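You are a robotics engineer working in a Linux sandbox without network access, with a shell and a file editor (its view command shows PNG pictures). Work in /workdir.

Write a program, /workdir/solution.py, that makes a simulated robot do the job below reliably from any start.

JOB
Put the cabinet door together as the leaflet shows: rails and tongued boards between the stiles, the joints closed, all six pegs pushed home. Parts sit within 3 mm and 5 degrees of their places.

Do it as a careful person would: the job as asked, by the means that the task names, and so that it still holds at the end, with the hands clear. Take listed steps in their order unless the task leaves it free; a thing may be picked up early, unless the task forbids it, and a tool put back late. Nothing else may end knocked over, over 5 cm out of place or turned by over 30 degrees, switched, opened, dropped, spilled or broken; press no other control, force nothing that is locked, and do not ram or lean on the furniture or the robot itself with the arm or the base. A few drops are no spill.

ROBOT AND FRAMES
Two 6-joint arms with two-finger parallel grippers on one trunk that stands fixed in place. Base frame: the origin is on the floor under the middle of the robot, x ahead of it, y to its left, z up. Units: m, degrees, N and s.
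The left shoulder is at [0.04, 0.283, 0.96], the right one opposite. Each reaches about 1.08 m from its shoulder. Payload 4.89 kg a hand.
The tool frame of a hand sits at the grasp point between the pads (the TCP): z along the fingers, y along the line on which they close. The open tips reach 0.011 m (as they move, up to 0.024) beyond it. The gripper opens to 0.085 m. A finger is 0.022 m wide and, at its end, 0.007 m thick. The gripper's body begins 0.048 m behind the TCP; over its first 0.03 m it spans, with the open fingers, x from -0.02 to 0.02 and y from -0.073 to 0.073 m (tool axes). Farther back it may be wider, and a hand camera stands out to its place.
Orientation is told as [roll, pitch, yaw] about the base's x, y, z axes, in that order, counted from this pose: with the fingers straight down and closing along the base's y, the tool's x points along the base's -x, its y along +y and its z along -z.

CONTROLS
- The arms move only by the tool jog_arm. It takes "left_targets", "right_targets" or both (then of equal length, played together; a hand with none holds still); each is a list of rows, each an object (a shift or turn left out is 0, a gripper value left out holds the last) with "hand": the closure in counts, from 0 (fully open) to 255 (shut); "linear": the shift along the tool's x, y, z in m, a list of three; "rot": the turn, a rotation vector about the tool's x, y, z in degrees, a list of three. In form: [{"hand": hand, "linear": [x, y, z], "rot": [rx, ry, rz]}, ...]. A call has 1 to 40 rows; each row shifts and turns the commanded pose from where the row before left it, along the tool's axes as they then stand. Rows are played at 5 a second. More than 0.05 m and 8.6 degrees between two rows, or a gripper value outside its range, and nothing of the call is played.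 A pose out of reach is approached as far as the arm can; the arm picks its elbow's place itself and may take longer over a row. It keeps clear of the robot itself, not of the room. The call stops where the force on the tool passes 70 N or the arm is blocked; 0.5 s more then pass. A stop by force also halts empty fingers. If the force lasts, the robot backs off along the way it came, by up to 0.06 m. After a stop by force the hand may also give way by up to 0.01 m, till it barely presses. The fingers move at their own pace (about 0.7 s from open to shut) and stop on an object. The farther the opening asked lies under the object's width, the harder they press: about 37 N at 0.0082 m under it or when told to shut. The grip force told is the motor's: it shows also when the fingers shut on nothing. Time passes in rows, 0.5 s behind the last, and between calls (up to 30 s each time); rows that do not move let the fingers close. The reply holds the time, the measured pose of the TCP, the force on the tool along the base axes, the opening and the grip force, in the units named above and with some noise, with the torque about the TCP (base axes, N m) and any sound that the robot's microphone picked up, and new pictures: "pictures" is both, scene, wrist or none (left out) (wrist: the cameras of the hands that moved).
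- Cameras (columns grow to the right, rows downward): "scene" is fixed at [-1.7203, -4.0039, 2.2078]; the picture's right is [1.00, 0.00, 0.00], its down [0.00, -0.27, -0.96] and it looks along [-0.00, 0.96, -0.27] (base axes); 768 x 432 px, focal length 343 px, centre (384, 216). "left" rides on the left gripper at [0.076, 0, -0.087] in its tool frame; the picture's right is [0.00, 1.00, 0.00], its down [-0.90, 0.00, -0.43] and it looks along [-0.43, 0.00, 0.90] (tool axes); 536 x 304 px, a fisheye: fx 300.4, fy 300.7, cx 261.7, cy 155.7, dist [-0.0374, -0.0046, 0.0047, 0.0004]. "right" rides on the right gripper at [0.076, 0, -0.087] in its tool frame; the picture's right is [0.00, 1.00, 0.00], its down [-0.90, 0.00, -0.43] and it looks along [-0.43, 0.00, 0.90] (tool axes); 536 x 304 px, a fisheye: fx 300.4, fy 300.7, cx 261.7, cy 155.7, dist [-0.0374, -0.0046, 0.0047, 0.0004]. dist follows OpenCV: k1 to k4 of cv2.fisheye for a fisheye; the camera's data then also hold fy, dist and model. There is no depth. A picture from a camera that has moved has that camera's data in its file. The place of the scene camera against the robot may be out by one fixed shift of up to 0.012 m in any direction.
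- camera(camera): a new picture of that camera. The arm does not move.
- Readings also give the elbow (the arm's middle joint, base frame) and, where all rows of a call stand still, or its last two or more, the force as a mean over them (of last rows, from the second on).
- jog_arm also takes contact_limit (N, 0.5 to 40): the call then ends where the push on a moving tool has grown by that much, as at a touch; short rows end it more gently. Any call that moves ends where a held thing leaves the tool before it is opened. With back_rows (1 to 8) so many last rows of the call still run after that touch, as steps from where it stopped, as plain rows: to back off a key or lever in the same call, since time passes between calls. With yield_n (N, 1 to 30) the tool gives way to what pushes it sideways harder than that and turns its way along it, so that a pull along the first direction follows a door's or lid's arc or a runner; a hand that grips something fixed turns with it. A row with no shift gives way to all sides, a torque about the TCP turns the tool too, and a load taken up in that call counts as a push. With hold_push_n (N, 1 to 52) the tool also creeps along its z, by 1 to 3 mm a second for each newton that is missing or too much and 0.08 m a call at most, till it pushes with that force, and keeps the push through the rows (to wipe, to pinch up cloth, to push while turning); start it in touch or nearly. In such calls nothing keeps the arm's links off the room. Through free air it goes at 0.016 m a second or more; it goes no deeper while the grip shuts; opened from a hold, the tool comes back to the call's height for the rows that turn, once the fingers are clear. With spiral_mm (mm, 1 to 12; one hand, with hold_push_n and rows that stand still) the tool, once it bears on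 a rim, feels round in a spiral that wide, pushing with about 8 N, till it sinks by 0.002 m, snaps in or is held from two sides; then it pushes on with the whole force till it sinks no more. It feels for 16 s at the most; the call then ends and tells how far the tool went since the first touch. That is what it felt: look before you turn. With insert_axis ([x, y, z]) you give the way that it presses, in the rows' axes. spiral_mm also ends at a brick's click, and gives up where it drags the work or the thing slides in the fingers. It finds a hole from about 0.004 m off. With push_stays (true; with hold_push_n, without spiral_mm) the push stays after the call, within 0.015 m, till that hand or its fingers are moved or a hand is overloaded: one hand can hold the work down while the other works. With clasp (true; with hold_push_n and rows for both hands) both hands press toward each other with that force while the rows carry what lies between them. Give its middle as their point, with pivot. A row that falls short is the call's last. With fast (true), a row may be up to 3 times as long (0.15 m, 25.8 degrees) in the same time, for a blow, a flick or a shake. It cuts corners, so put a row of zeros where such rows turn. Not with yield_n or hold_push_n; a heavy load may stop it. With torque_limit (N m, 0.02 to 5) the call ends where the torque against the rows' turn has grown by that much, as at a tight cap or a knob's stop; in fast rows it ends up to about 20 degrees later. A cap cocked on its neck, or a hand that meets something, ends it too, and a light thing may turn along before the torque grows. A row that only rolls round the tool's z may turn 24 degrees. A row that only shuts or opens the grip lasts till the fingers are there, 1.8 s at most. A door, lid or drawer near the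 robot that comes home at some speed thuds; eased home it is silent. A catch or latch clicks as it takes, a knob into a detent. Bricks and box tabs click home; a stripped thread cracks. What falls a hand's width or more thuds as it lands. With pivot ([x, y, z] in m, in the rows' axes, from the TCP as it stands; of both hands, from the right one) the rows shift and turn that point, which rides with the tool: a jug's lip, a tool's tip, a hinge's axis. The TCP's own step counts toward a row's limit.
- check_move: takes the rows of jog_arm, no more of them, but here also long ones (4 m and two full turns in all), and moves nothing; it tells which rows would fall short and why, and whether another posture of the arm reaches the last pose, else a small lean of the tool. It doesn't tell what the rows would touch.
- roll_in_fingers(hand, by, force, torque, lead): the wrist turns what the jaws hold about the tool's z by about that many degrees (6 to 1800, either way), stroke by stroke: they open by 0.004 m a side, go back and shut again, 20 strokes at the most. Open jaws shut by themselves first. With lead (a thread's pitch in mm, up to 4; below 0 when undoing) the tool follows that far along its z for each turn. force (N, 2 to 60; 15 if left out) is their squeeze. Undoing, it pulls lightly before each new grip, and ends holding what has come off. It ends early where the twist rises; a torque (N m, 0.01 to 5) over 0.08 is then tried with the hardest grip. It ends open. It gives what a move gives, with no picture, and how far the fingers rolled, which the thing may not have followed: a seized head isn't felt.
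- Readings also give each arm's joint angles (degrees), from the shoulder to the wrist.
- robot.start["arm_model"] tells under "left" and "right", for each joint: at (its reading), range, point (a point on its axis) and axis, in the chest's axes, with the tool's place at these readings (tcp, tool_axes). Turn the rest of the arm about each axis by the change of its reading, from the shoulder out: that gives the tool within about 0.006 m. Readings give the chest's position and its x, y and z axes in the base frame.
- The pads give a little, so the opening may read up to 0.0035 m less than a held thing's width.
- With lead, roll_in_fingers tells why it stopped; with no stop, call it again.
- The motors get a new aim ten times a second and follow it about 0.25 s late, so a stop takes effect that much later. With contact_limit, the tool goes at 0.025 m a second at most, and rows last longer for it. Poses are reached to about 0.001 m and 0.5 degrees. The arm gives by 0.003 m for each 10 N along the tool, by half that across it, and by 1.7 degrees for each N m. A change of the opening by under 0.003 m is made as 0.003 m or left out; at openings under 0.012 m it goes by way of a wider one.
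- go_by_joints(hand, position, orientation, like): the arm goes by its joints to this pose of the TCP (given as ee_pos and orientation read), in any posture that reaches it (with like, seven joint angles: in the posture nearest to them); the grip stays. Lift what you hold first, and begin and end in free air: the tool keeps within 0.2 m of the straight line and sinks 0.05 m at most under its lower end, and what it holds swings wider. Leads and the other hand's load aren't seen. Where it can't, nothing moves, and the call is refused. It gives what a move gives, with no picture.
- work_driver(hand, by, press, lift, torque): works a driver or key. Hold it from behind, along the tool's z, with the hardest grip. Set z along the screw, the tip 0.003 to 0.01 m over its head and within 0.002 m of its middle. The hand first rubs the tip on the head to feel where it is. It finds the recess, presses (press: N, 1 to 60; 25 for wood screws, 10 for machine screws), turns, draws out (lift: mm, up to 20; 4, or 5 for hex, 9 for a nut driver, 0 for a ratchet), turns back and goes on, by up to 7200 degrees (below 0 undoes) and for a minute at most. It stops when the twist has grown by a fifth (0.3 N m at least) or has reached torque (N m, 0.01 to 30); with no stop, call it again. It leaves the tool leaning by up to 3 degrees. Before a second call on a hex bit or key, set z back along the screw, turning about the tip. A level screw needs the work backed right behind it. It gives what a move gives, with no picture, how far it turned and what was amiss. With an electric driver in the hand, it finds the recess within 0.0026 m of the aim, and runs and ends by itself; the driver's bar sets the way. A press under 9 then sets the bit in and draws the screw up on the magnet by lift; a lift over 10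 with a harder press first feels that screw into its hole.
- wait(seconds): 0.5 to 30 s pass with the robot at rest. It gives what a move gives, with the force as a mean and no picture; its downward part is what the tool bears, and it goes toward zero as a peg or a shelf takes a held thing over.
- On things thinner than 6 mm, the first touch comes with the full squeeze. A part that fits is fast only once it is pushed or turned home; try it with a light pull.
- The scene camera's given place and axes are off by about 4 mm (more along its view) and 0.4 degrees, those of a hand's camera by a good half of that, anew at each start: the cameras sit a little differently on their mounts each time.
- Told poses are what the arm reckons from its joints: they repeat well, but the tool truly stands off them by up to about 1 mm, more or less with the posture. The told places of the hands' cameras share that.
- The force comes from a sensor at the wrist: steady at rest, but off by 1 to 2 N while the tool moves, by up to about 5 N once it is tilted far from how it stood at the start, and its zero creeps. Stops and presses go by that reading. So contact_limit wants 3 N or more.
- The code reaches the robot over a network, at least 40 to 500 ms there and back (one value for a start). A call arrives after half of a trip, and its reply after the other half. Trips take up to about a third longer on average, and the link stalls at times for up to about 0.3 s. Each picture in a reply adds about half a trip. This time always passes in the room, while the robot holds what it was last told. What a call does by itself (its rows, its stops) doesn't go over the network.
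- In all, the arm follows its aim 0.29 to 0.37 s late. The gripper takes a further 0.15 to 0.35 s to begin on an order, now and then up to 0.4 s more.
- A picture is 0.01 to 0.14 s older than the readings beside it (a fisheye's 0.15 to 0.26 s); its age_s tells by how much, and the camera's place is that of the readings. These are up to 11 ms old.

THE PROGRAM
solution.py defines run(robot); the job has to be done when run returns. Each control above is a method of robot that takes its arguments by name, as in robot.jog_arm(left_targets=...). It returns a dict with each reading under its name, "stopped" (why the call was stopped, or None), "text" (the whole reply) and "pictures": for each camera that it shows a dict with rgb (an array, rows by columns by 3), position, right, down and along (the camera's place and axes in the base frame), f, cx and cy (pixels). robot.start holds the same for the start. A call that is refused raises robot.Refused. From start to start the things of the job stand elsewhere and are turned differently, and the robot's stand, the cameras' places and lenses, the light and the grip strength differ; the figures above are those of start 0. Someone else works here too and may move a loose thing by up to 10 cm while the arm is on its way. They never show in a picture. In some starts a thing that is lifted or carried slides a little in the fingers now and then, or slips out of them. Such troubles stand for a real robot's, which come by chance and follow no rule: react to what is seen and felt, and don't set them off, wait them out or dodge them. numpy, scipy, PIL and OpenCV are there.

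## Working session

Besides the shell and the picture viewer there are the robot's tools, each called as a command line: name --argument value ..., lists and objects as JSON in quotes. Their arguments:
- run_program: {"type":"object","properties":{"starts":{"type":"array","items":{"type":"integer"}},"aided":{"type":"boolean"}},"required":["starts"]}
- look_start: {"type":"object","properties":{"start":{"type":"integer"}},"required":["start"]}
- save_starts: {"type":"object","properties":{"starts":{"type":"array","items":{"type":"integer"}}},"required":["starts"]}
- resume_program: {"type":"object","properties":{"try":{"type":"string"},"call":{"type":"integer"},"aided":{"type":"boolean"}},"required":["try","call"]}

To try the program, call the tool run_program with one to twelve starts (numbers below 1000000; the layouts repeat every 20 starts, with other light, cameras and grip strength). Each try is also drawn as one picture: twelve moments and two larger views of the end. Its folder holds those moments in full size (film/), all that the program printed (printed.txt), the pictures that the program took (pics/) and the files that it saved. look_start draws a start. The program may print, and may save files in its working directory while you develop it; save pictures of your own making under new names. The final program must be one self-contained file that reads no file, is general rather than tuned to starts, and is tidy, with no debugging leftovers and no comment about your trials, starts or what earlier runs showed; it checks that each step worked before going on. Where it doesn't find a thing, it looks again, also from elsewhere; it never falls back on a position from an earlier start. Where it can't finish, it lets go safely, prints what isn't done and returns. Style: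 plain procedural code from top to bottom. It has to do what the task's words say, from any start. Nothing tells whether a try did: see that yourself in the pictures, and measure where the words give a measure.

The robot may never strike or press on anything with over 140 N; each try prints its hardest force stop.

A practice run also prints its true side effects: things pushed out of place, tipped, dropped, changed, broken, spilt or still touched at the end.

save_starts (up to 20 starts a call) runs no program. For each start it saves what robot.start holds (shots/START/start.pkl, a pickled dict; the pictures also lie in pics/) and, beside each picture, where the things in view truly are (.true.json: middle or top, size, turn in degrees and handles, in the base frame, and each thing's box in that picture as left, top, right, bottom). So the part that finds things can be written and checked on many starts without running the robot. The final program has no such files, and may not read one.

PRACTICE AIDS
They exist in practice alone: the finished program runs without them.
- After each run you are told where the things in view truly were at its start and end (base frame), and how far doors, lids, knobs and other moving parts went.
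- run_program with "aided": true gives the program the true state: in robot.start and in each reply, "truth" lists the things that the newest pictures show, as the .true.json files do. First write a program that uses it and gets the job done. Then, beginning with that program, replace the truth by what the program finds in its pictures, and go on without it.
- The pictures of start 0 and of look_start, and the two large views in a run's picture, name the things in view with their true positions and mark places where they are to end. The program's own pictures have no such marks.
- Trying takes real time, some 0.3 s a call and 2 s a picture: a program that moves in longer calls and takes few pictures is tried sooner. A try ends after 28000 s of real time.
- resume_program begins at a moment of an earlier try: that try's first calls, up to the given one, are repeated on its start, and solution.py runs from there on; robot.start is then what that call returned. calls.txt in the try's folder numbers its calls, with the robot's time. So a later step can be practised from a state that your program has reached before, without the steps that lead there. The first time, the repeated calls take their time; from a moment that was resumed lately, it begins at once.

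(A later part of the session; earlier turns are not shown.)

```bash
cd /workdir && cat src/50_handle.py src/90_run.py
```

```text
# ---------------------------------------------------------------- moving loose parts

TIP_GAP = 0.0035
CARRY_GRIPS = {"rail": (0, -0.02, 0.02, -0.04, 0.04), "board": (0, -0.02, 0.02, -0.04, 0.04),
               "plain stile": (0, -0.018, 0.018, -0.035, 0.035), "knobbed stile": (0.005, -0.015, 0.025, -0.03)}
PEG_LEANS = {"peg": (0, 40, -50), "crosswise peg": (0, 12, -12)}


def footprint(kind, along=0.0, across=0.0):
    length, width, _ = SIZE[kind]
    return grown(((-length / 2, -width / 2, 0), (length / 2, width / 2, 0)), along, across)


def elbow_room(kind, pose):
    """Points all over the place that a part and the fingers at it take up."""
    return to_world(pose, box_points(footprint(kind, 0.012, 0.026), 0.008))


def reaches(hand, frames):
    """Whether the hand gets to these poses, and to the places above them from which it comes."""
    return (slack(hand, frames) > 0) & (slack(hand, shifted(frames, HOVER * UP)) > 0)


@functools.lru_cache
def grasps_of(kind, offsets):
    """Poses of the tool, in a part's frame, that take it across its width, and how awkward each is."""
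    frames, costs, width = [], [], SIZE[kind][1]
    leans = PEG_LEANS.get(kind, (0, 8, -8, 16, -16, 24, -24, 32, -32))
    for offset, lean, yaw in itertools.product(offsets, np.radians(leans), (0, np.pi)):
        frame = tool_frame(np.zeros(3), yaw, lean)
        tip_height = TIP_GAP + FINGER_HALF * abs(np.sin(lean))
        frame[:3, 3] = [offset, 0, 0.013] + frame[:3, 2] * ((0.013 - tip_height) / np.cos(lean) - finger_reach(width))
        frames.append(frame)
        costs.append(abs(offset - offsets[0]) / 0.025 + abs(lean) / (10 * DEGREE))
    alone, frames = new_part(kind, (0, 0, 0)), np.array(frames)
    free = clearance(part_frame(alone.pose) @ frames, hand_points(width + 0.014), height_map([alone])) > 0.002
    return frames[free], np.array(costs)[free]


def openings_at(hand, kind, pose, grasps, heights):
    """For each grasp, the opening with which the hand gets at a part in this pose, or 0."""
    frames = part_frame(pose) @ grasps
    fits, widths = reaches(hand, frames), np.zeros(len(frames))
    fits[fits] = clearance(shifted(frames[fits], HOVER * UP), hand_points(OPEN), heights) > 0
    for width in SIZE[kind][1] + np.array([0.009, 0.015, 0.024]):
        fits[fits] = clearance(frames[fits], hand_points(width), heights) > 0.002
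        widths[fits] = width
    return widths


def best_grasp(part, start, goals, heights, hands=HANDS, offsets=None, known=None):
    """The handiest grasp that serves both at the start and at one of the goals, or None.

    known holds the openings at poses that have been tried before.
    """
    grasps, costs = grasps_of(part.kind, offsets or CARRY_GRIPS[part.kind])
    best, known = None, {} if known is None else known
    for hand, goal in itertools.product(hands, goals):
        for pose in (start, goal):
            if (hand, *pose) not in known:
                known[(hand, *pose)] = openings_at(hand, part.kind, pose, grasps, heights)
            if not known[(hand, *pose)].any():
                break
        else:
            total = costs.copy()
            for pose in (start, goal):
                frames, widths = part_frame(pose) @ grasps, known[(hand, *pose)]
                total += np.where(widths > 0, 50 * (SIZE[part.kind][1] + 0.024 - widths), np.inf)
                total += 0.3 * np.abs(posture(hand, frames)[3]) - 30 * np.minimum(slack(hand, frames), 0.03)
            i = total.argmin()
            if total[i] < (best.cost if best else np.inf):
                best = SimpleNamespace(hand=hand, grasp=grasps[i], goal=np.array(goal), cost=total[i], action=carry,
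                                       widths=(known[(hand, *start)][i], known[(hand, *goal)][i]))
    return best


def best_drag(part, goal, heights):
    """A way to draw a part along the bench with a finger tip on its top, or None."""
    if abs(wrap(goal[2] - part.pose[2])) > 1e-6:
        return None
    shift = np.array([*(goal[:2] - part.pose[:2]), 0])
    steps = np.linspace(0, 1, int(np.linalg.norm(shift) / 0.015) + 2)[:, None] * shift
    swept = to_world(part.pose, box_points(footprint(part.kind), 0.012)) + steps[1:, None]
    if heights[map_cells(swept)].any():
        return None
    top, own = to_world(part.pose, [0, 0, SIZE[part.kind][2]]), height_map([part])
    for lean, hand, swivel in itertools.product(np.array([0, 15, 25, 35, 42, 48]) * DEGREE, HANDS, (0, np.pi / 2, -np.pi / 2)):
        toward = bearing(top - ARM_BASE[hand])
        frame = tip_pose(top, toward + swivel, lean, toward)
        frames = shifted(np.repeat([frame], len(steps), 0), steps)
        if (reaches(hand, frames).all() and clearance(frame, hand_points(SHUT), own) > -0.002
                and clearance(frames, hand_points(SHUT), heights).min() > 0.004):
            return SimpleNamespace(hand=hand, frame=shifted(frame, -top), goal=np.array(goal), action=drag)
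    return None


def hover_over(part, hand, frame, alone=True):
    """Brings the hand over the pose at which it is to meet a part, and checks that the part still lies there."""
    before = part.pose
    travel(hand, shifted(frame, HOVER * UP), alone=alone)
    view = look_here(hand, part)
    moved = relative(before, part.pose)
    if np.hypot(*moved[:2]) > 0.008 or abs(moved[2]) > 4 * DEGREE:
        raise Trouble(f"the {part.kind} has moved")
    return view


def close_in(hand, frame, width):
    """Lowers the fingers to a pose beside a part; backs off if they land on something."""
    set_fingers(hand, width)
    if not go(hand, frame, 0.005, contact_limit=7):
        go(hand, shifted(frame, HOVER * UP))
        raise Trouble("the fingers landed on something")


def let_go(hand, width):
    set_fingers(hand, width)
    S.held[hand] = None
    go(hand, shifted(S.aim[hand], HOVER * UP), 0.02)


def grip(part, plan, alone=True):
    """Takes hold of a part where it lies, and sees how it sits in the fingers."""
    hand, width = plan.hand, SIZE[part.kind][1]
    hover_over(part, hand, part_frame(part.pose) @ plan.grasp, alone)
    close_in(hand, part_frame(part.pose) @ plan.grasp, plan.widths[0])
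    set_fingers(hand, SHUT)
    views = [take_view(hand)]
    fit(views, [part], known_parts(part), reaches=(0.007, 0.003, 0.002))
    if not -0.004 < opening(hand) - width < 0.002 or match(views, part, known_parts())[0] < POOR_MATCH:
        part.lost = True
        let_go(hand, plan.widths[0])
        raise Trouble(f"the {part.kind} is not in the fingers as it should be")
    pose = tool_pose(hand)
    pose[2, 3] = S.aim[hand][2, 3]
    take_hold(hand, part, np.linalg.inv(part_frame(part.pose)) @ pose)


def lay_down(hand, pose, width):
    """Carries the held part to a pose and lets go of it, unless it lands on something. Tells whether it did let go."""
    part, target = S.held[hand].part, part_frame(pose) @ S.held[hand].grasp
    travel(hand, shifted(target, 0.025 * UP))
    go(hand, target, 0.003, contact_limit=9)
    if S.aim[hand][2, 3] - target[2, 3] > 0.008 and holds(hand):
        return False
    part.pose = pose
    let_go(hand, width)
    set_fingers(hand, OPEN)
    look_here(hand, part)
    return True


def carry(part, plan):
    """Lifts a part and lays it down at the plan's goal. If something is in the way there, it goes back."""
    grip(part, plan)
    if not lay_down(plan.hand, plan.goal, plan.widths[1]):
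        lay_down(plan.hand, part.pose, plan.widths[0])
        S.scene = to_world(plan.goal, [0, 0, 0])
        raise Trouble(f"something lies where the {part.kind} should go")


def pose_in_hand(hand):
    frame = tool_pose(hand) @ np.linalg.inv(S.held[hand].grasp)
    return np.array([*frame[:2, 3], bearing(frame[:3, 0])])


def drag(part, plan):
    """Draws a part along the bench with a finger tip on its top."""
    hand, lift = plan.hand, SIZE[part.kind][2] * UP
    hover_over(part, hand, shifted(plan.frame, centre_of(part) + lift))
    set_fingers(hand, SHUT)
    if not touch_down(hand, shifted(plan.frame, centre_of(part) + lift)):
        part.lost = True
        raise Trouble(f"the finger missed the {part.kind}")
    pressed = shifted(S.aim[hand], -0.002 * UP)
    drawn = shifted(pressed, [*(plan.goal[:2] - part.pose[:2]), 0])
    move(hand, [pressed] + line(hand, pressed, drawn, 0.008))
    part.pose = plan.goal
    go(hand, shifted(S.aim[hand], HOVER * UP), 0.02)
    set_fingers(hand, OPEN)
    look_here(hand, part)


def spots_for(part, barred, goal_yaw):
    """Poses at which a part would lie on the bench, with a margin to the barred cells of the map."""
    depths, sides = np.meshgrid(np.arange(-0.3, 0.3, 0.01), np.arange(-0.6, 0.6, 0.025))
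    grid = S.middle + np.stack([depths, sides, 0 * sides], -1).reshape(-1, 3) @ turn(S.ahead).T
    barred = (barred > 0) | (S.off_bench > 0)
    grid, outline, spots = grid[~barred[map_cells(grid)]], box_points(footprint(part.kind, 0.012, 0.016), 0.02), []
    for yaw in (part.pose[2], *(goal_yaw + np.arange(12) * np.pi / 6)):
        free = ~barred[map_cells(grid[:, None] + outline @ turn(yaw).T)].any(1)
        spots += [(x, y, yaw) for x, y, _ in grid[free]]
    return np.reshape(spots, (-1, 3))


def remoteness(spots):
    """How far these spots lie beyond the easy reach of the nearer arm."""
    distance = np.min([np.linalg.norm(spots[..., :2] - ARM_BASE[hand][:2], axis=-1) for hand in HANDS], axis=0)
    return np.maximum(distance - 0.86, 0)


def staging_move(part, goals, heights, known):
    """A move to a spot from which the part can be carried to a goal, or else to one within easier reach."""
    spots = spots_for(part, heights, goals[0][2])
    away = np.linalg.norm(spots[:, :2] - part.pose[:2], axis=1)
    costs = away + 0.5 * np.linalg.norm(spots[:, :2] - goals[0][:2], axis=1) + 3 * remoteness(spots)
    if not best_grasp(part, part.pose, [part.pose], heights, known=known):
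        costs[spots[:, 2] != part.pose[2]] = np.inf
    spots = [spots[i] for i in np.argsort(costs)[:1500] if costs[i] < np.inf and away[i] > 0.015]
    for direct, spot in itertools.product((True, False), spots):
        if best_grasp(part, spot, goals if direct else [spot], heights, known=known):
            plan = best_grasp(part, part.pose, [spot], heights, known=known) or best_drag(part, spot, heights)
            if plan:
                return plan
    return None


def set_aside(part, place):
    """Moves a loose part off a place, to where it stays out of the way for longest."""
    heights, goal_yaw = height_map(parts_but(part)), S.site[2] + (np.pi if part.kind.endswith("stile") else np.pi / 2)
    barred, needed = heights.copy(), np.zeros(MAP_SHAPE, np.uint8)
    paint(barred, place, TALL)
    for urgency, (kind, seat) in enumerate([step for step in S.steps if step[0] != "knobbed stile"][::-1]):
        for out in (0, FEEDS[kind].start):
            paint(needed, elbow_room(kind, compose(S.site, np.add(seat, (0, out, 0)))), 8 + urgency)
    spots, outline, known = spots_for(part, barred, goal_yaw), box_points(footprint(part.kind, 0.005, 0.005), 0.025), {}
    costs = np.array([0.06 * needed[map_cells(to_world(spot, outline))].max() for spot in spots])
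    costs += 0.5 * np.linalg.norm(spots[:, :2] - part.pose[:2], axis=1) + 2 * remoteness(spots)
    costs += 0.03 * np.abs(wrap(spots[:, 2] - goal_yaw))
    for spot in spots[np.argsort(costs)]:
        plan = best_grasp(part, part.pose, [spot], heights, known=known) or best_drag(part, spot, heights)
        if plan:
            return plan.action(part, plan)
    raise Trouble(f"no room to set the {part.kind} aside")


def bring(part, goals):
    """Lays a part down at one of these poses, which all take up the same place, after clearing that place."""
    place = elbow_room(part.kind, goals[0])
    for other in parts_but(part, S.door, *parts_of("peg block")):
        if covered([other], place).any():
            set_aside(other, place)
    for _ in range(4):
        heights, known = height_map(parts_but(part)), {}
        plan = best_grasp(part, part.pose, goals, heights, known=known)
        if plan:
            return carry(part, plan)
        plan = staging_move(part, goals, heights, known)
        if not plan:
            break
        plan.action(part, plan)
    raise Trouble(f"no way to bring the {part.kind} to its place")


# ---------------------------------------------------------------- the job

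def set_peg(hole):
    """Puts a peg into a hole and pushes it home."""
    if S.peg_shift is None:
        if not any(S.held.values()):
            (fetch_peg if S.peg else draw_peg)(hole)
        start_peg(max(HANDS, key=holds), hole)
    depth = press_peg(hole, 50)
    if not -0.0008 < depth - HOLE_DEPTH < 0.0025:
        relocate_door(views_of(hole_top(hole, PEG_LENGTH), 0.24))
        depth = press_peg(hole, 60)
    if depth < HOLE_DEPTH - 0.0025:
        raise Trouble("the peg is not home")
    S.peg_shift = None
    del S.door.boxes[-1]
    if depth > HOLE_DEPTH + 0.0025:
        S.peg = new_part("peg", compose(S.door.pose, (*hole, 0)))
        raise Trouble("the peg has come out of its hole")
    S.door.boxes.append(post(*hole, 0.006, STILE_TOP + PEG_LENGTH - depth))


def begin(robot):
    S.robot, S.reading = robot, robot.start
    S.bench, S.mount = 0.74, {hand: np.zeros(6) for hand in HANDS}
    S.aim, S.doubt, S.held, S.backing = {}, {}, {hand: None for hand in HANDS}, None
    for hand in HANDS:
        reset_aim(hand)
    S.ahead = bearing(S.aim["left"][:3, 3] + S.aim["right"][:3, 3])
    S.hub, S.middle = (depth * heading(S.ahead) + S.bench * UP for depth in (0.6, 0.82))
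    S.obstacles = np.zeros(MAP_SHAPE, np.uint8)
    S.parts = [new_part(kind, (0, 0, 0)) for kind in COUNT for _ in range(COUNT[kind])]
    for part in S.parts:
        part.lost = True
    S.door = parts_of("plain stile")[0]
    S.steps = [(kind, seat) for kind in SEATS for seat in SEATS[kind]]
    S.slots, S.holes, S.peg, S.peg_shift = list(SLOTS), list(PEG_HOLES), None, None


def free_hands(keep=()):
    """Notes what has slipped, sets down what is still held unless it is of a kind to keep, and takes the hands off the door."""
    for hand, held in S.held.items():
        if held and not (holds(hand) and held.part.kind in keep):
            held.part.pose, held.part.lost = pose_in_hand(hand), True
            if holds(hand):
                height = transform(S.aim[hand], held.points)[:, 2].min() - S.bench
                go(hand, shifted(S.aim[hand], -height * UP), 0.004, contact_limit=7)
                let_go(hand, opening(hand) + 0.01)
            S.held[hand] = None
        stand_back(hand)


def attempt(step, *details):
    """Does a step. After trouble it frees the hands, looks the place over, finds what is missing and tries again."""
    scene = None
    for tries_left in range(11, -1, -1):
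        try:
            if scene is not None:
                free_hands(keep=["peg"])
                update(views_of(scene, 0.3), S.parts)
            find_lost()
            return step(*details)
        except Trouble as trouble:
            if not tries_left:
                raise
            print(f"{trouble}; trying again")
            scene = S.scene


def assemble():
    survey()
    choose_site()
    attempt(lay_stile)
    while S.steps:
        kind, seat = S.steps[0]
        attempt(fit_part, kind, seat)
        S.steps.pop(0)
        if kind == "board" and abs(seat[0]) < 0.07:
            attempt(square_rails)
    while S.holes:
        attempt(set_peg, S.holes[0])
        S.holes.pop(0)


def run(robot):
    begin(robot)
    try:
        assemble()
        print("The door is together, and all six pegs are home.")
    except (Trouble, robot.Refused) as trouble:
        kinds = [kind for kind, _ in S.steps] + ["peg"] * len(S.holes)
        print(f"Stopped: {trouble}. Not fitted:", ", ".join(f"{kinds.count(kind)} x {kind}" for kind in dict.fromkeys(kinds)))
        free_hands()
    for hand in HANDS:
        with contextlib.suppress(Trouble):
            park(hand)
```

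```bash
cd /workdir && cat src/60_fit.py
```

```text
# ---------------------------------------------------------------- joining the parts

# Where the parts belong, in the frame of the plain stile.
SEATS = {
    "rail": [(x, 0.082, np.pi / 2) for x in JOINTS],
    "board": [(x, 0.082, np.pi / 2) for x in (0.100, 0.048, -0.100, -0.048)],
    "knobbed stile": [(0, 0.164, np.pi)],
}
# start: how far out from its seat a part is laid down. gate: how far out it is when it catches on a corner.
# end: how far out the fingers let go of it. grips: where they hold it. face, top: how far from its middle and
# how high the face is that is then pressed. width, force: the opening and the push for that.
# sag: how far the hand bears down for each newton, against riding up.
FEEDS = {
    "rail": SimpleNamespace(start=0.040, gate=0.027, end=0.0, grips=(0.04, -0.04, 0.025, -0.025),
                            face=0.090, top=TENON_TOP, width=0.013, force=52, sag=0.00011),
    "board": SimpleNamespace(start=0.144, gate=0.120, end=0.070, grips=(0.04, -0.04),
                             face=0.068, top=TENON_TIP, width=0.020, force=38, sag=0.00011),
    "knobbed stile": SimpleNamespace(start=0.040, gate=0.027, end=0.012, grips=(-0.036, 0.036, -0.05),
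                                     face=0.022, top=0.022, width=0.016, force=52, sag=0.00019),
}
BACKING_WIDTH, SPREAD_WIDTH = 0.07, 0.034
# How far the backing hand may stand off the line of the push, and lean. Too much of both would fold a finger tip.
STANCES = ((0, 27), (0, 20), (0, 12), (0, 34), (0.015, 12), (0.015, 20), (0.015, 27), (0, 41), (0.028, 12), (0.028, 20), (0.015, 34))
GIVE = 0.0007  # m for each newton, of both arms together


def choose_site():
    """Picks the plain stile's place along the bench's near edge: clear of the peg block and handy for both arms."""
    yard = Part("yard", np.zeros(3), [((-0.199, -0.05, 0), (0.199, 0.23, 0))], None, None)
    outlines = [(part, to_world(part.pose, part.points)) for part in S.parts if not part.kind.endswith("stile")]
    best = np.inf, None
    for side in np.arange(-0.25, 0.25, 0.005):
        yard.pose = compose([*S.hub[:2], S.ahead - np.pi / 2], (side, 0.005, 0))
        cost = max(np.linalg.norm(centre_of(yard) - ARM_BASE[hand]) for hand in HANDS)
        cost += sum(1 if part.kind == "peg block" else 0.02 for part, points in outlines if covered([yard], points).any())
        best = min(best, (cost, tuple(yard.pose)))
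    S.site = np.array(best[1])
    S.hub = to_world(S.site, [0, 0.06, 0])


def lay_stile():
    off = relative(S.site, S.door.pose)
    if np.hypot(*off[:2]) > 0.006 or abs(off[2]) > 2 * DEGREE:
        bring(S.door, [S.site])


def outward():
    """The direction from the plain stile toward the knobbed one."""
    return heading(S.door.pose[2] + np.pi / 2)


def seat_poses(kind, seat, side=0.0, out=0.0):
    """The poses of a part that stands so far off its seat; rails and boards fit either way round."""
    flips = (0,) if kind.endswith("stile") else (0, np.pi)
    return [compose(S.door.pose, np.add(seat, (side, out, flip))) for flip in flips]


def seat_pose(part, seat, side=0.0, out=0.0):
    return min(seat_poses(part.kind, seat, side, out), key=lambda pose: abs(wrap(pose[2] - part.pose[2])))


def seat_error(part, seat):
    """How far a part stands from its seat: along the stile, out from it, and in its turn."""
    error = relative(S.door.pose, part.pose) - seat
    error[2] = wrap(error[2], 2 * np.pi if part.kind.endswith("stile") else np.pi)
    return error


def in_line(part, seat):
    """Whether a part lies on the way along which it slides into its seat."""
    side, out, turned = seat_error(part, seat)
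    return abs(side) < 0.008 and -0.005 < out < FEEDS[part.kind].start + 0.007 and abs(turned) < 5 * DEGREE


def pressing_hand(x):
    """The hand that works on the far side of the door at this place along the stile."""
    return min(HANDS, key=lambda hand: np.linalg.norm(to_world(S.door.pose, [x, 0.2, 0]) - ARM_BASE[hand]))


def most_upright(hand, frames):
    """The first of these poses that the hand reaches with ease, or else the one that it reaches best."""
    return max(frames, key=lambda f: min(slack(hand, f), slack(hand, shifted(f, HOVER * UP)), 0.01))


def finger_pose(x, face, lean, width, top=None):
    """The tool's pose at which its finger tips just touch the back of the plain stile,
    or, from the far side, a face of this height."""
    frame = tool_frame(np.zeros(3), np.pi / 2, lean)
    height = TIP_GAP + FINGER_HALF * np.sin(lean)
    if top is None:
        y = face - FINGER_HALF * np.cos(lean)
    else:
        y = face + FINGER_HALF / np.cos(lean) + (top - height) * np.tan(lean)
    frame[:3, 3] = [x, y, height] - frame[:3, 2] * finger_reach(width)
    return part_frame(S.door.pose) @ frame


def backing_pose(hand, x, offset, busy):
    """Where a hand can stand at the plain stile, with a finger to each side of x, while the other works at the busy poses.

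    The offset counts from the stile's back. If the hand stands well already, it stays.
    """
    busy, heights, options = [*busy, *shifted(busy, HOVER * UP)], height_map(parts_of("peg block")), []
    for shift, lean in STANCES:
        frame = shifted(finger_pose(np.clip(x - shift * SIDE[hand], -0.132, 0.132), -0.022, lean * DEGREE, BACKING_WIDTH), offset)
        frames = np.array([frame, shifted(frame, HOVER * UP - 0.008 * outward())])
        room = min(arm_gap(hand, frames, busy), slack(hand, frames).min(), 0.005)
        room -= 0.1 * (clearance(frame, hand_points(BACKING_WIDTH), heights) < 0)
        stays = bool(S.backing) and np.abs(frame - S.backing.frame).max() < 0.007 and room > 0.002
        options.append((stays, room, frame))
    return max(options, key=lambda option: option[:2])[::2]


def take_positions(hand, busy, width, x, lead=-0.001, on_top=False):
    """Brings one hand over the first of the poses at which it is to work, and the other one to the plain stile.

    That one stands behind the stile and pushes it forward by lead, or else holds it down from above.
    """
    offset, retreat = (0.04 * outward() + 0.011 * UP, 0.015 * UP) if on_top else (lead * outward(), -(0.009 + lead) * outward())
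    backer = OTHER[hand]
    stays, frame = backing_pose(backer, x, offset, busy)
    if not stays:
        stand_back(backer)
    travel(hand, shifted(busy[0], HOVER * UP), width, alone=False)
    if not S.backing:
        travel(backer, shifted(frame, retreat + HOVER * UP), BACKING_WIDTH, alone=False)
        close_in(backer, shifted(frame, retreat), BACKING_WIDTH)
    S.backing = SimpleNamespace(hand=backer, frame=frame, retreat=retreat)
    go(backer, frame, 0.004)


def relocate(views, part, poses):
    """Fits a part from where it should be, then from other poses, and keeps the one that the views bear out best."""
    trials, before = [], part.pose
    for part.pose in poses:
        fit(views, [part], known_parts(part))
        share, shown = match(views, part, known_parts())
        if share > (GOOD_MATCH if trials else FAIR_MATCH):
            trials.append((share + 0.5 * (shown > 0), tuple(part.pose)))
        trials.append((0, tuple(before)))
        if share > 0.75 and shown > 0:
            break
    score, pose = max(trials)
    part.pose, part.lost = np.array(pose), score == 0


def relocate_door(views):
    relocate(views, S.door, [compose(S.door.pose, (x, y, 0)) for x in (0, -0.007, 0.007) for y in (0, -0.007, 0.007)])
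    move_along()
    if S.door.lost:
        raise Trouble("the door is not where it was")


def true_up(views, others):
    """Takes the door's pose from the plain stile alone, as the rails may stand a little askew."""
    stile = new_part("plain stile", S.door.pose)
    fit(views, [stile], [replace(S.door, boxes=S.door.boxes[1:]), *others], reaches=(0.004, 0.003, 0.002, 0.002))
    S.door.pose = stile.pose


def inspect(part, seat):
    """Looks at a part and the door together, so that they are measured against each other."""
    way, out, offset = FEEDS[part.kind], seat_error(part, seat)[1], relative(S.door.pose, part.pose)
    shifts = sorted(np.arange(0, way.start + 0.01, 0.007) - out, key=abs)
    for swivel in np.array([0, 40, -40]) * DEGREE:
        middle = to_world(S.door.pose, [seat[0], 0.07 + out / 2, 0])
        views = views_of(middle, 0.24, hands=[pressing_hand(seat[0])], swivel=swivel)
        relocate_door(views)
        relocate(views, part, [compose(S.door.pose, offset + [0, shift, 0]) for shift in shifts])
        if not part.lost:
            true_up(views, [part])
            part.offset = relative(S.door.pose, part.pose) if seat_error(part, seat)[1] < way.gate - 0.004 else None
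            return update(views, parts_but(part, S.door))
    part.offset = None
    raise Trouble(f"the {part.kind} is not where it was")


def widen_gap(hand, seat):
    """Spreads the fingers between an outer board and the middle rail, at both ends, so that the inner board finds room."""
    frames = [finger_pose(seat[0] + 0.0005 * np.sign(seat[0]), 0.115, lean * DEGREE, SPREAD_WIDTH, 0.01) for lean in (0, 8, 16, 24)]
    far = most_upright(hand, shifted(frames, 0.004 * UP))
    near = shifted(far, -0.07 * outward())
    travel(hand, shifted(near, HOVER * UP), 0.014)
    close_in(hand, near, 0.014)
    for width, onward in ((SPREAD_WIDTH - 0.002, far), (SPREAD_WIDTH, shifted(far, HOVER * UP))):
        set_fingers(hand, width)
        set_fingers(hand, 0.02)
        go(hand, onward, 0.012)


def slide(hand, seat, offsets, sag=0.0, **options):
    """Slides the held part through these offsets (side, out) from its seat, and tells the push that it then meets."""
    held, frames, before = S.held[hand], [S.aim[hand]], tool_force(hand)
    for offset in offsets:
        corner = shifted(part_frame(seat_pose(held.part, seat, *offset)) @ held.grasp, -sag * UP)
        frames += [frames[-1]] + line(hand, frames[-1], corner, 0.004)
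    arrived = move(hand, frames[2:], **options)
    held.part.pose = pose_in_hand(hand)
    return (tool_force(hand) - before) @ outward() if arrived else np.inf


def thread_board(hand, seat):
    """Leads a board past the corners of its neighbours, and tells whether that worked.

    The outer board of a bay passes with room to spare and is then laid against its rail. The inner one feels for its gap.
    """
    way, outer = FEEDS["board"], np.sign(seat[0]) / 1000
    if abs(seat[0]) > 0.07:
        path = [(-3 * outer, way.start), (-3 * outer, way.gate - 0.006), (1.5 * outer, way.gate - 0.008), (outer, way.end)]
        return slide(hand, seat, path, contact_limit=15) < 10
    for side in outer * np.array([0, 0.9, -0.9, 1.8, -1.8]):
        slide(hand, seat, [(side, way.gate + 0.012)], contact_limit=10)
        if slide(hand, seat, [(side, way.gate - 0.01)]) < 4.5:
            return slide(hand, seat, [(side, way.end)], contact_limit=15) < 10
    return False


def take_for_sliding(part, seat, out, on_top=False):
    """Grips a part that is to slide until it stands so far out from its seat, with the other hand at the door."""
    hand, way, goal = pressing_hand(seat[0]), FEEDS[part.kind], seat_pose(part, seat, 0, out)
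    grips = tuple(g for g in way.grips if g * heading(goal[2]) @ outward() > -0.01)
    plan = best_grasp(part, part.pose, [goal], height_map(parts_but(part, S.door)), [hand], grips)
    if not plan:
        raise Trouble(f"no grasp to slide the {part.kind}")
    busy = [part_frame(pose) @ plan.grasp for pose in (part.pose, goal)]
    take_positions(hand, busy, OPEN, to_local(S.door.pose, busy[1][:3, 3])[0], on_top=on_top)
    door, plan.widths = S.door.pose, np.minimum(plan.widths, SIZE[part.kind][1] + 0.015)
    grip(part, plan, alone=False)
    S.door.pose = door
    return hand


def feed(part, seat, side):
    """Slides a part that lies in front of its seat toward it, and tells whether it is ready to be pressed home."""
    way, ready = FEEDS[part.kind], True
    hand = take_for_sliding(part, seat, way.end)
    if part.kind == "board":
        ready = thread_board(hand, seat)
    else:
        slide(hand, seat, [(side, way.start - 0.002), (side, way.end)], 0.0008, contact_limit=25)
    side, out, _ = seat_error(part, seat)
    caught = not ready and out > way.gate - 0.014
    if caught:
        slide(hand, seat, [(side, way.start)], contact_limit=15)
    let_go(hand, SIZE[part.kind][1] + 0.007)
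    part.offset = None if caught else relative(S.door.pose, part.pose)
    if caught and abs(seat[0]) < 0.07:
        widen_gap(hand, seat)
    return ready


def draw_back(part, seat):
    """Pulls a part that has caught on its way in back to where it started."""
    start = FEEDS[part.kind].start
    hand = take_for_sliding(part, seat, start, on_top=True)
    slide(hand, seat, [(seat_error(part, seat)[0], start + 0.005), (0, start)])
    let_go(hand, SIZE[part.kind][1] + 0.007)


def press(part, seat, x, out, force):
    """Pushes a part that stands at most so far out toward its seat, against the other hand, until the push has this force.

    The other hand first makes up for what the door has given way so far. A firm push also sets the part square.
    """
    hand, way = pressing_hand(x), FEEDS[part.kind]
    lead = np.clip(0.002 - relative(S.site, compose(S.door.pose, (x, 0, 0)))[1], 0, 0.004)
    face, rest = seat[1] + way.face + lead + 0.007, out if out < 0.04 else 0.005
    far, near = (most_upright(hand, [finger_pose(x, face + gap, lean * DEGREE, way.width, way.top) for lean in (0, 8, 16, 24, 30)])
                 for gap in (out, rest))
    take_positions(hand, [far, near, shifted(near, -(rest + 0.007) * outward())], way.width, x, lead)
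    close_in(hand, far, way.width)
    idle, push, depth, arrived = tool_force(hand), 0, 0, True
    if rest < out:
        go(hand, near, 0.005, contact_limit=10)
    start = S.aim[hand]
    while arrived and push < force - 4 and depth < rest + 0.02 + GIVE * force:
        depth += min(GIVE * (force - push), 0.022)
        sag = way.sag * min(push + 12, force)
        arrived = go(hand, shifted(start, -depth * outward() - sag * UP), 0.0045)
        push = max((tool_force(hand) - idle) @ outward(), 0)
    free = shifted(S.aim[hand], (0.007 + GIVE * push) * outward())
    free[2, 3] = start[2, 3]
    move(hand, line(hand, S.aim[hand], free, 0.006) + [free] + line(hand, free, shifted(free, HOVER * UP), 0.025))
    part.pose = seat_pose(part, seat)
    part.offset = relative(S.door.pose, part.pose)


def square_rails():
    """Presses again on any rail whose free tenon has been pushed aside."""
    for _ in range(5):
        views = views_of(to_world(S.door.pose, [0, 0.075, 0]), 0.24)
        relocate_door(views)
        true_up(views, [])
        rails = [new_part("rail", compose(S.door.pose, seat)) for seat in SEATS["rail"]]
        fit(views, rails, [new_part("plain stile", S.door.pose)], reaches=(0.005, 0.004, 0.003, 0.002))
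        errors = [seat_error(rail, seat) for rail, seat in zip(rails, SEATS["rail"])]
        offsets = [side - TENON_HOLE * turned for side, _, turned in errors]
        worst = np.abs(offsets).argmax()
        if abs(offsets[worst]) < 0.0012:
            return
        press(rails[worst], SEATS["rail"][worst], JOINTS[worst] + offsets[worst], 0.001, 56)


def join(part, seat):
    """From now on the part counts as a piece of the door."""
    door = S.door
    part.pose = compose(door.pose, seat)
    points, normals = to_local(door.pose, to_world(part.pose, part.points)), part.normals @ turn(seat[2]).T
    own, new = exposed(door, [part]), exposed(part, [door])
    door.points = np.concatenate([door.points[own], points[new]])
    door.normals = np.concatenate([door.normals[own], normals[new]])
    for box in part.boxes:
        corners = to_local(door.pose, to_world(part.pose, box_corners(box)))
        door.boxes.append((corners.min(0), corners.max(0)))
    S.parts.remove(part)


def fit_part(kind, seat):
    """Brings the nearest part of a kind into a seat, and sees that it is home and square.

    The knobbed stile has three joints, and if a push on its middle is not enough, it is walked in end by end.
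    """
    way, sides, force, at_end = FEEDS[kind], itertools.cycle((0, 0.0012, -0.0012)), 48, False
    front = to_world(S.door.pose, [seat[0], seat[1] + way.start / 2, 0])
    part = min(parts_of(kind), key=lambda p: np.linalg.norm(centre_of(p) - front))
    for _ in range(20):
        if in_line(part, seat) or part.offset is not None:
            inspect(part, seat)
        side, out, turned = seat_error(part, seat)
        joints = np.array(JOINTS[::2] if kind == "knobbed stile" else seat[:1])
        gaps = out + (joints - seat[0]) * turned
        askew = {"rail": abs(turned) > 0.5 * DEGREE, "board": False, "knobbed stile": abs(side) > 0.0016}[kind]
        if not in_line(part, seat) and part.offset is None:
            bring(part, seat_poses(kind, seat, -0.003 * np.sign(seat[0]) * (abs(seat[0]) == 0.1), way.start))
        elif out > way.start - 0.007:
            if feed(part, seat, next(sides)):
                press(part, seat, seat[0], 0.003 + (way.end if kind == "board" else way.gate), way.force)
        elif gaps.max() > way.gate - 0.002 or not in_line(part, seat):
            draw_back(part, seat)
        elif gaps.max() > 0.0008 or askew:
            at_end = kind == "knobbed stile" and (gaps.max() > 0.003 or not at_end)
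            force = min(force + 2, 60)
            press(part, seat, 0.88 * joints[gaps.argmax()] if at_end else seat[0], max(gaps.max(), 0), force)
        else:
            return join(part, seat)
    raise Trouble(f"the {kind} does not go home")
```

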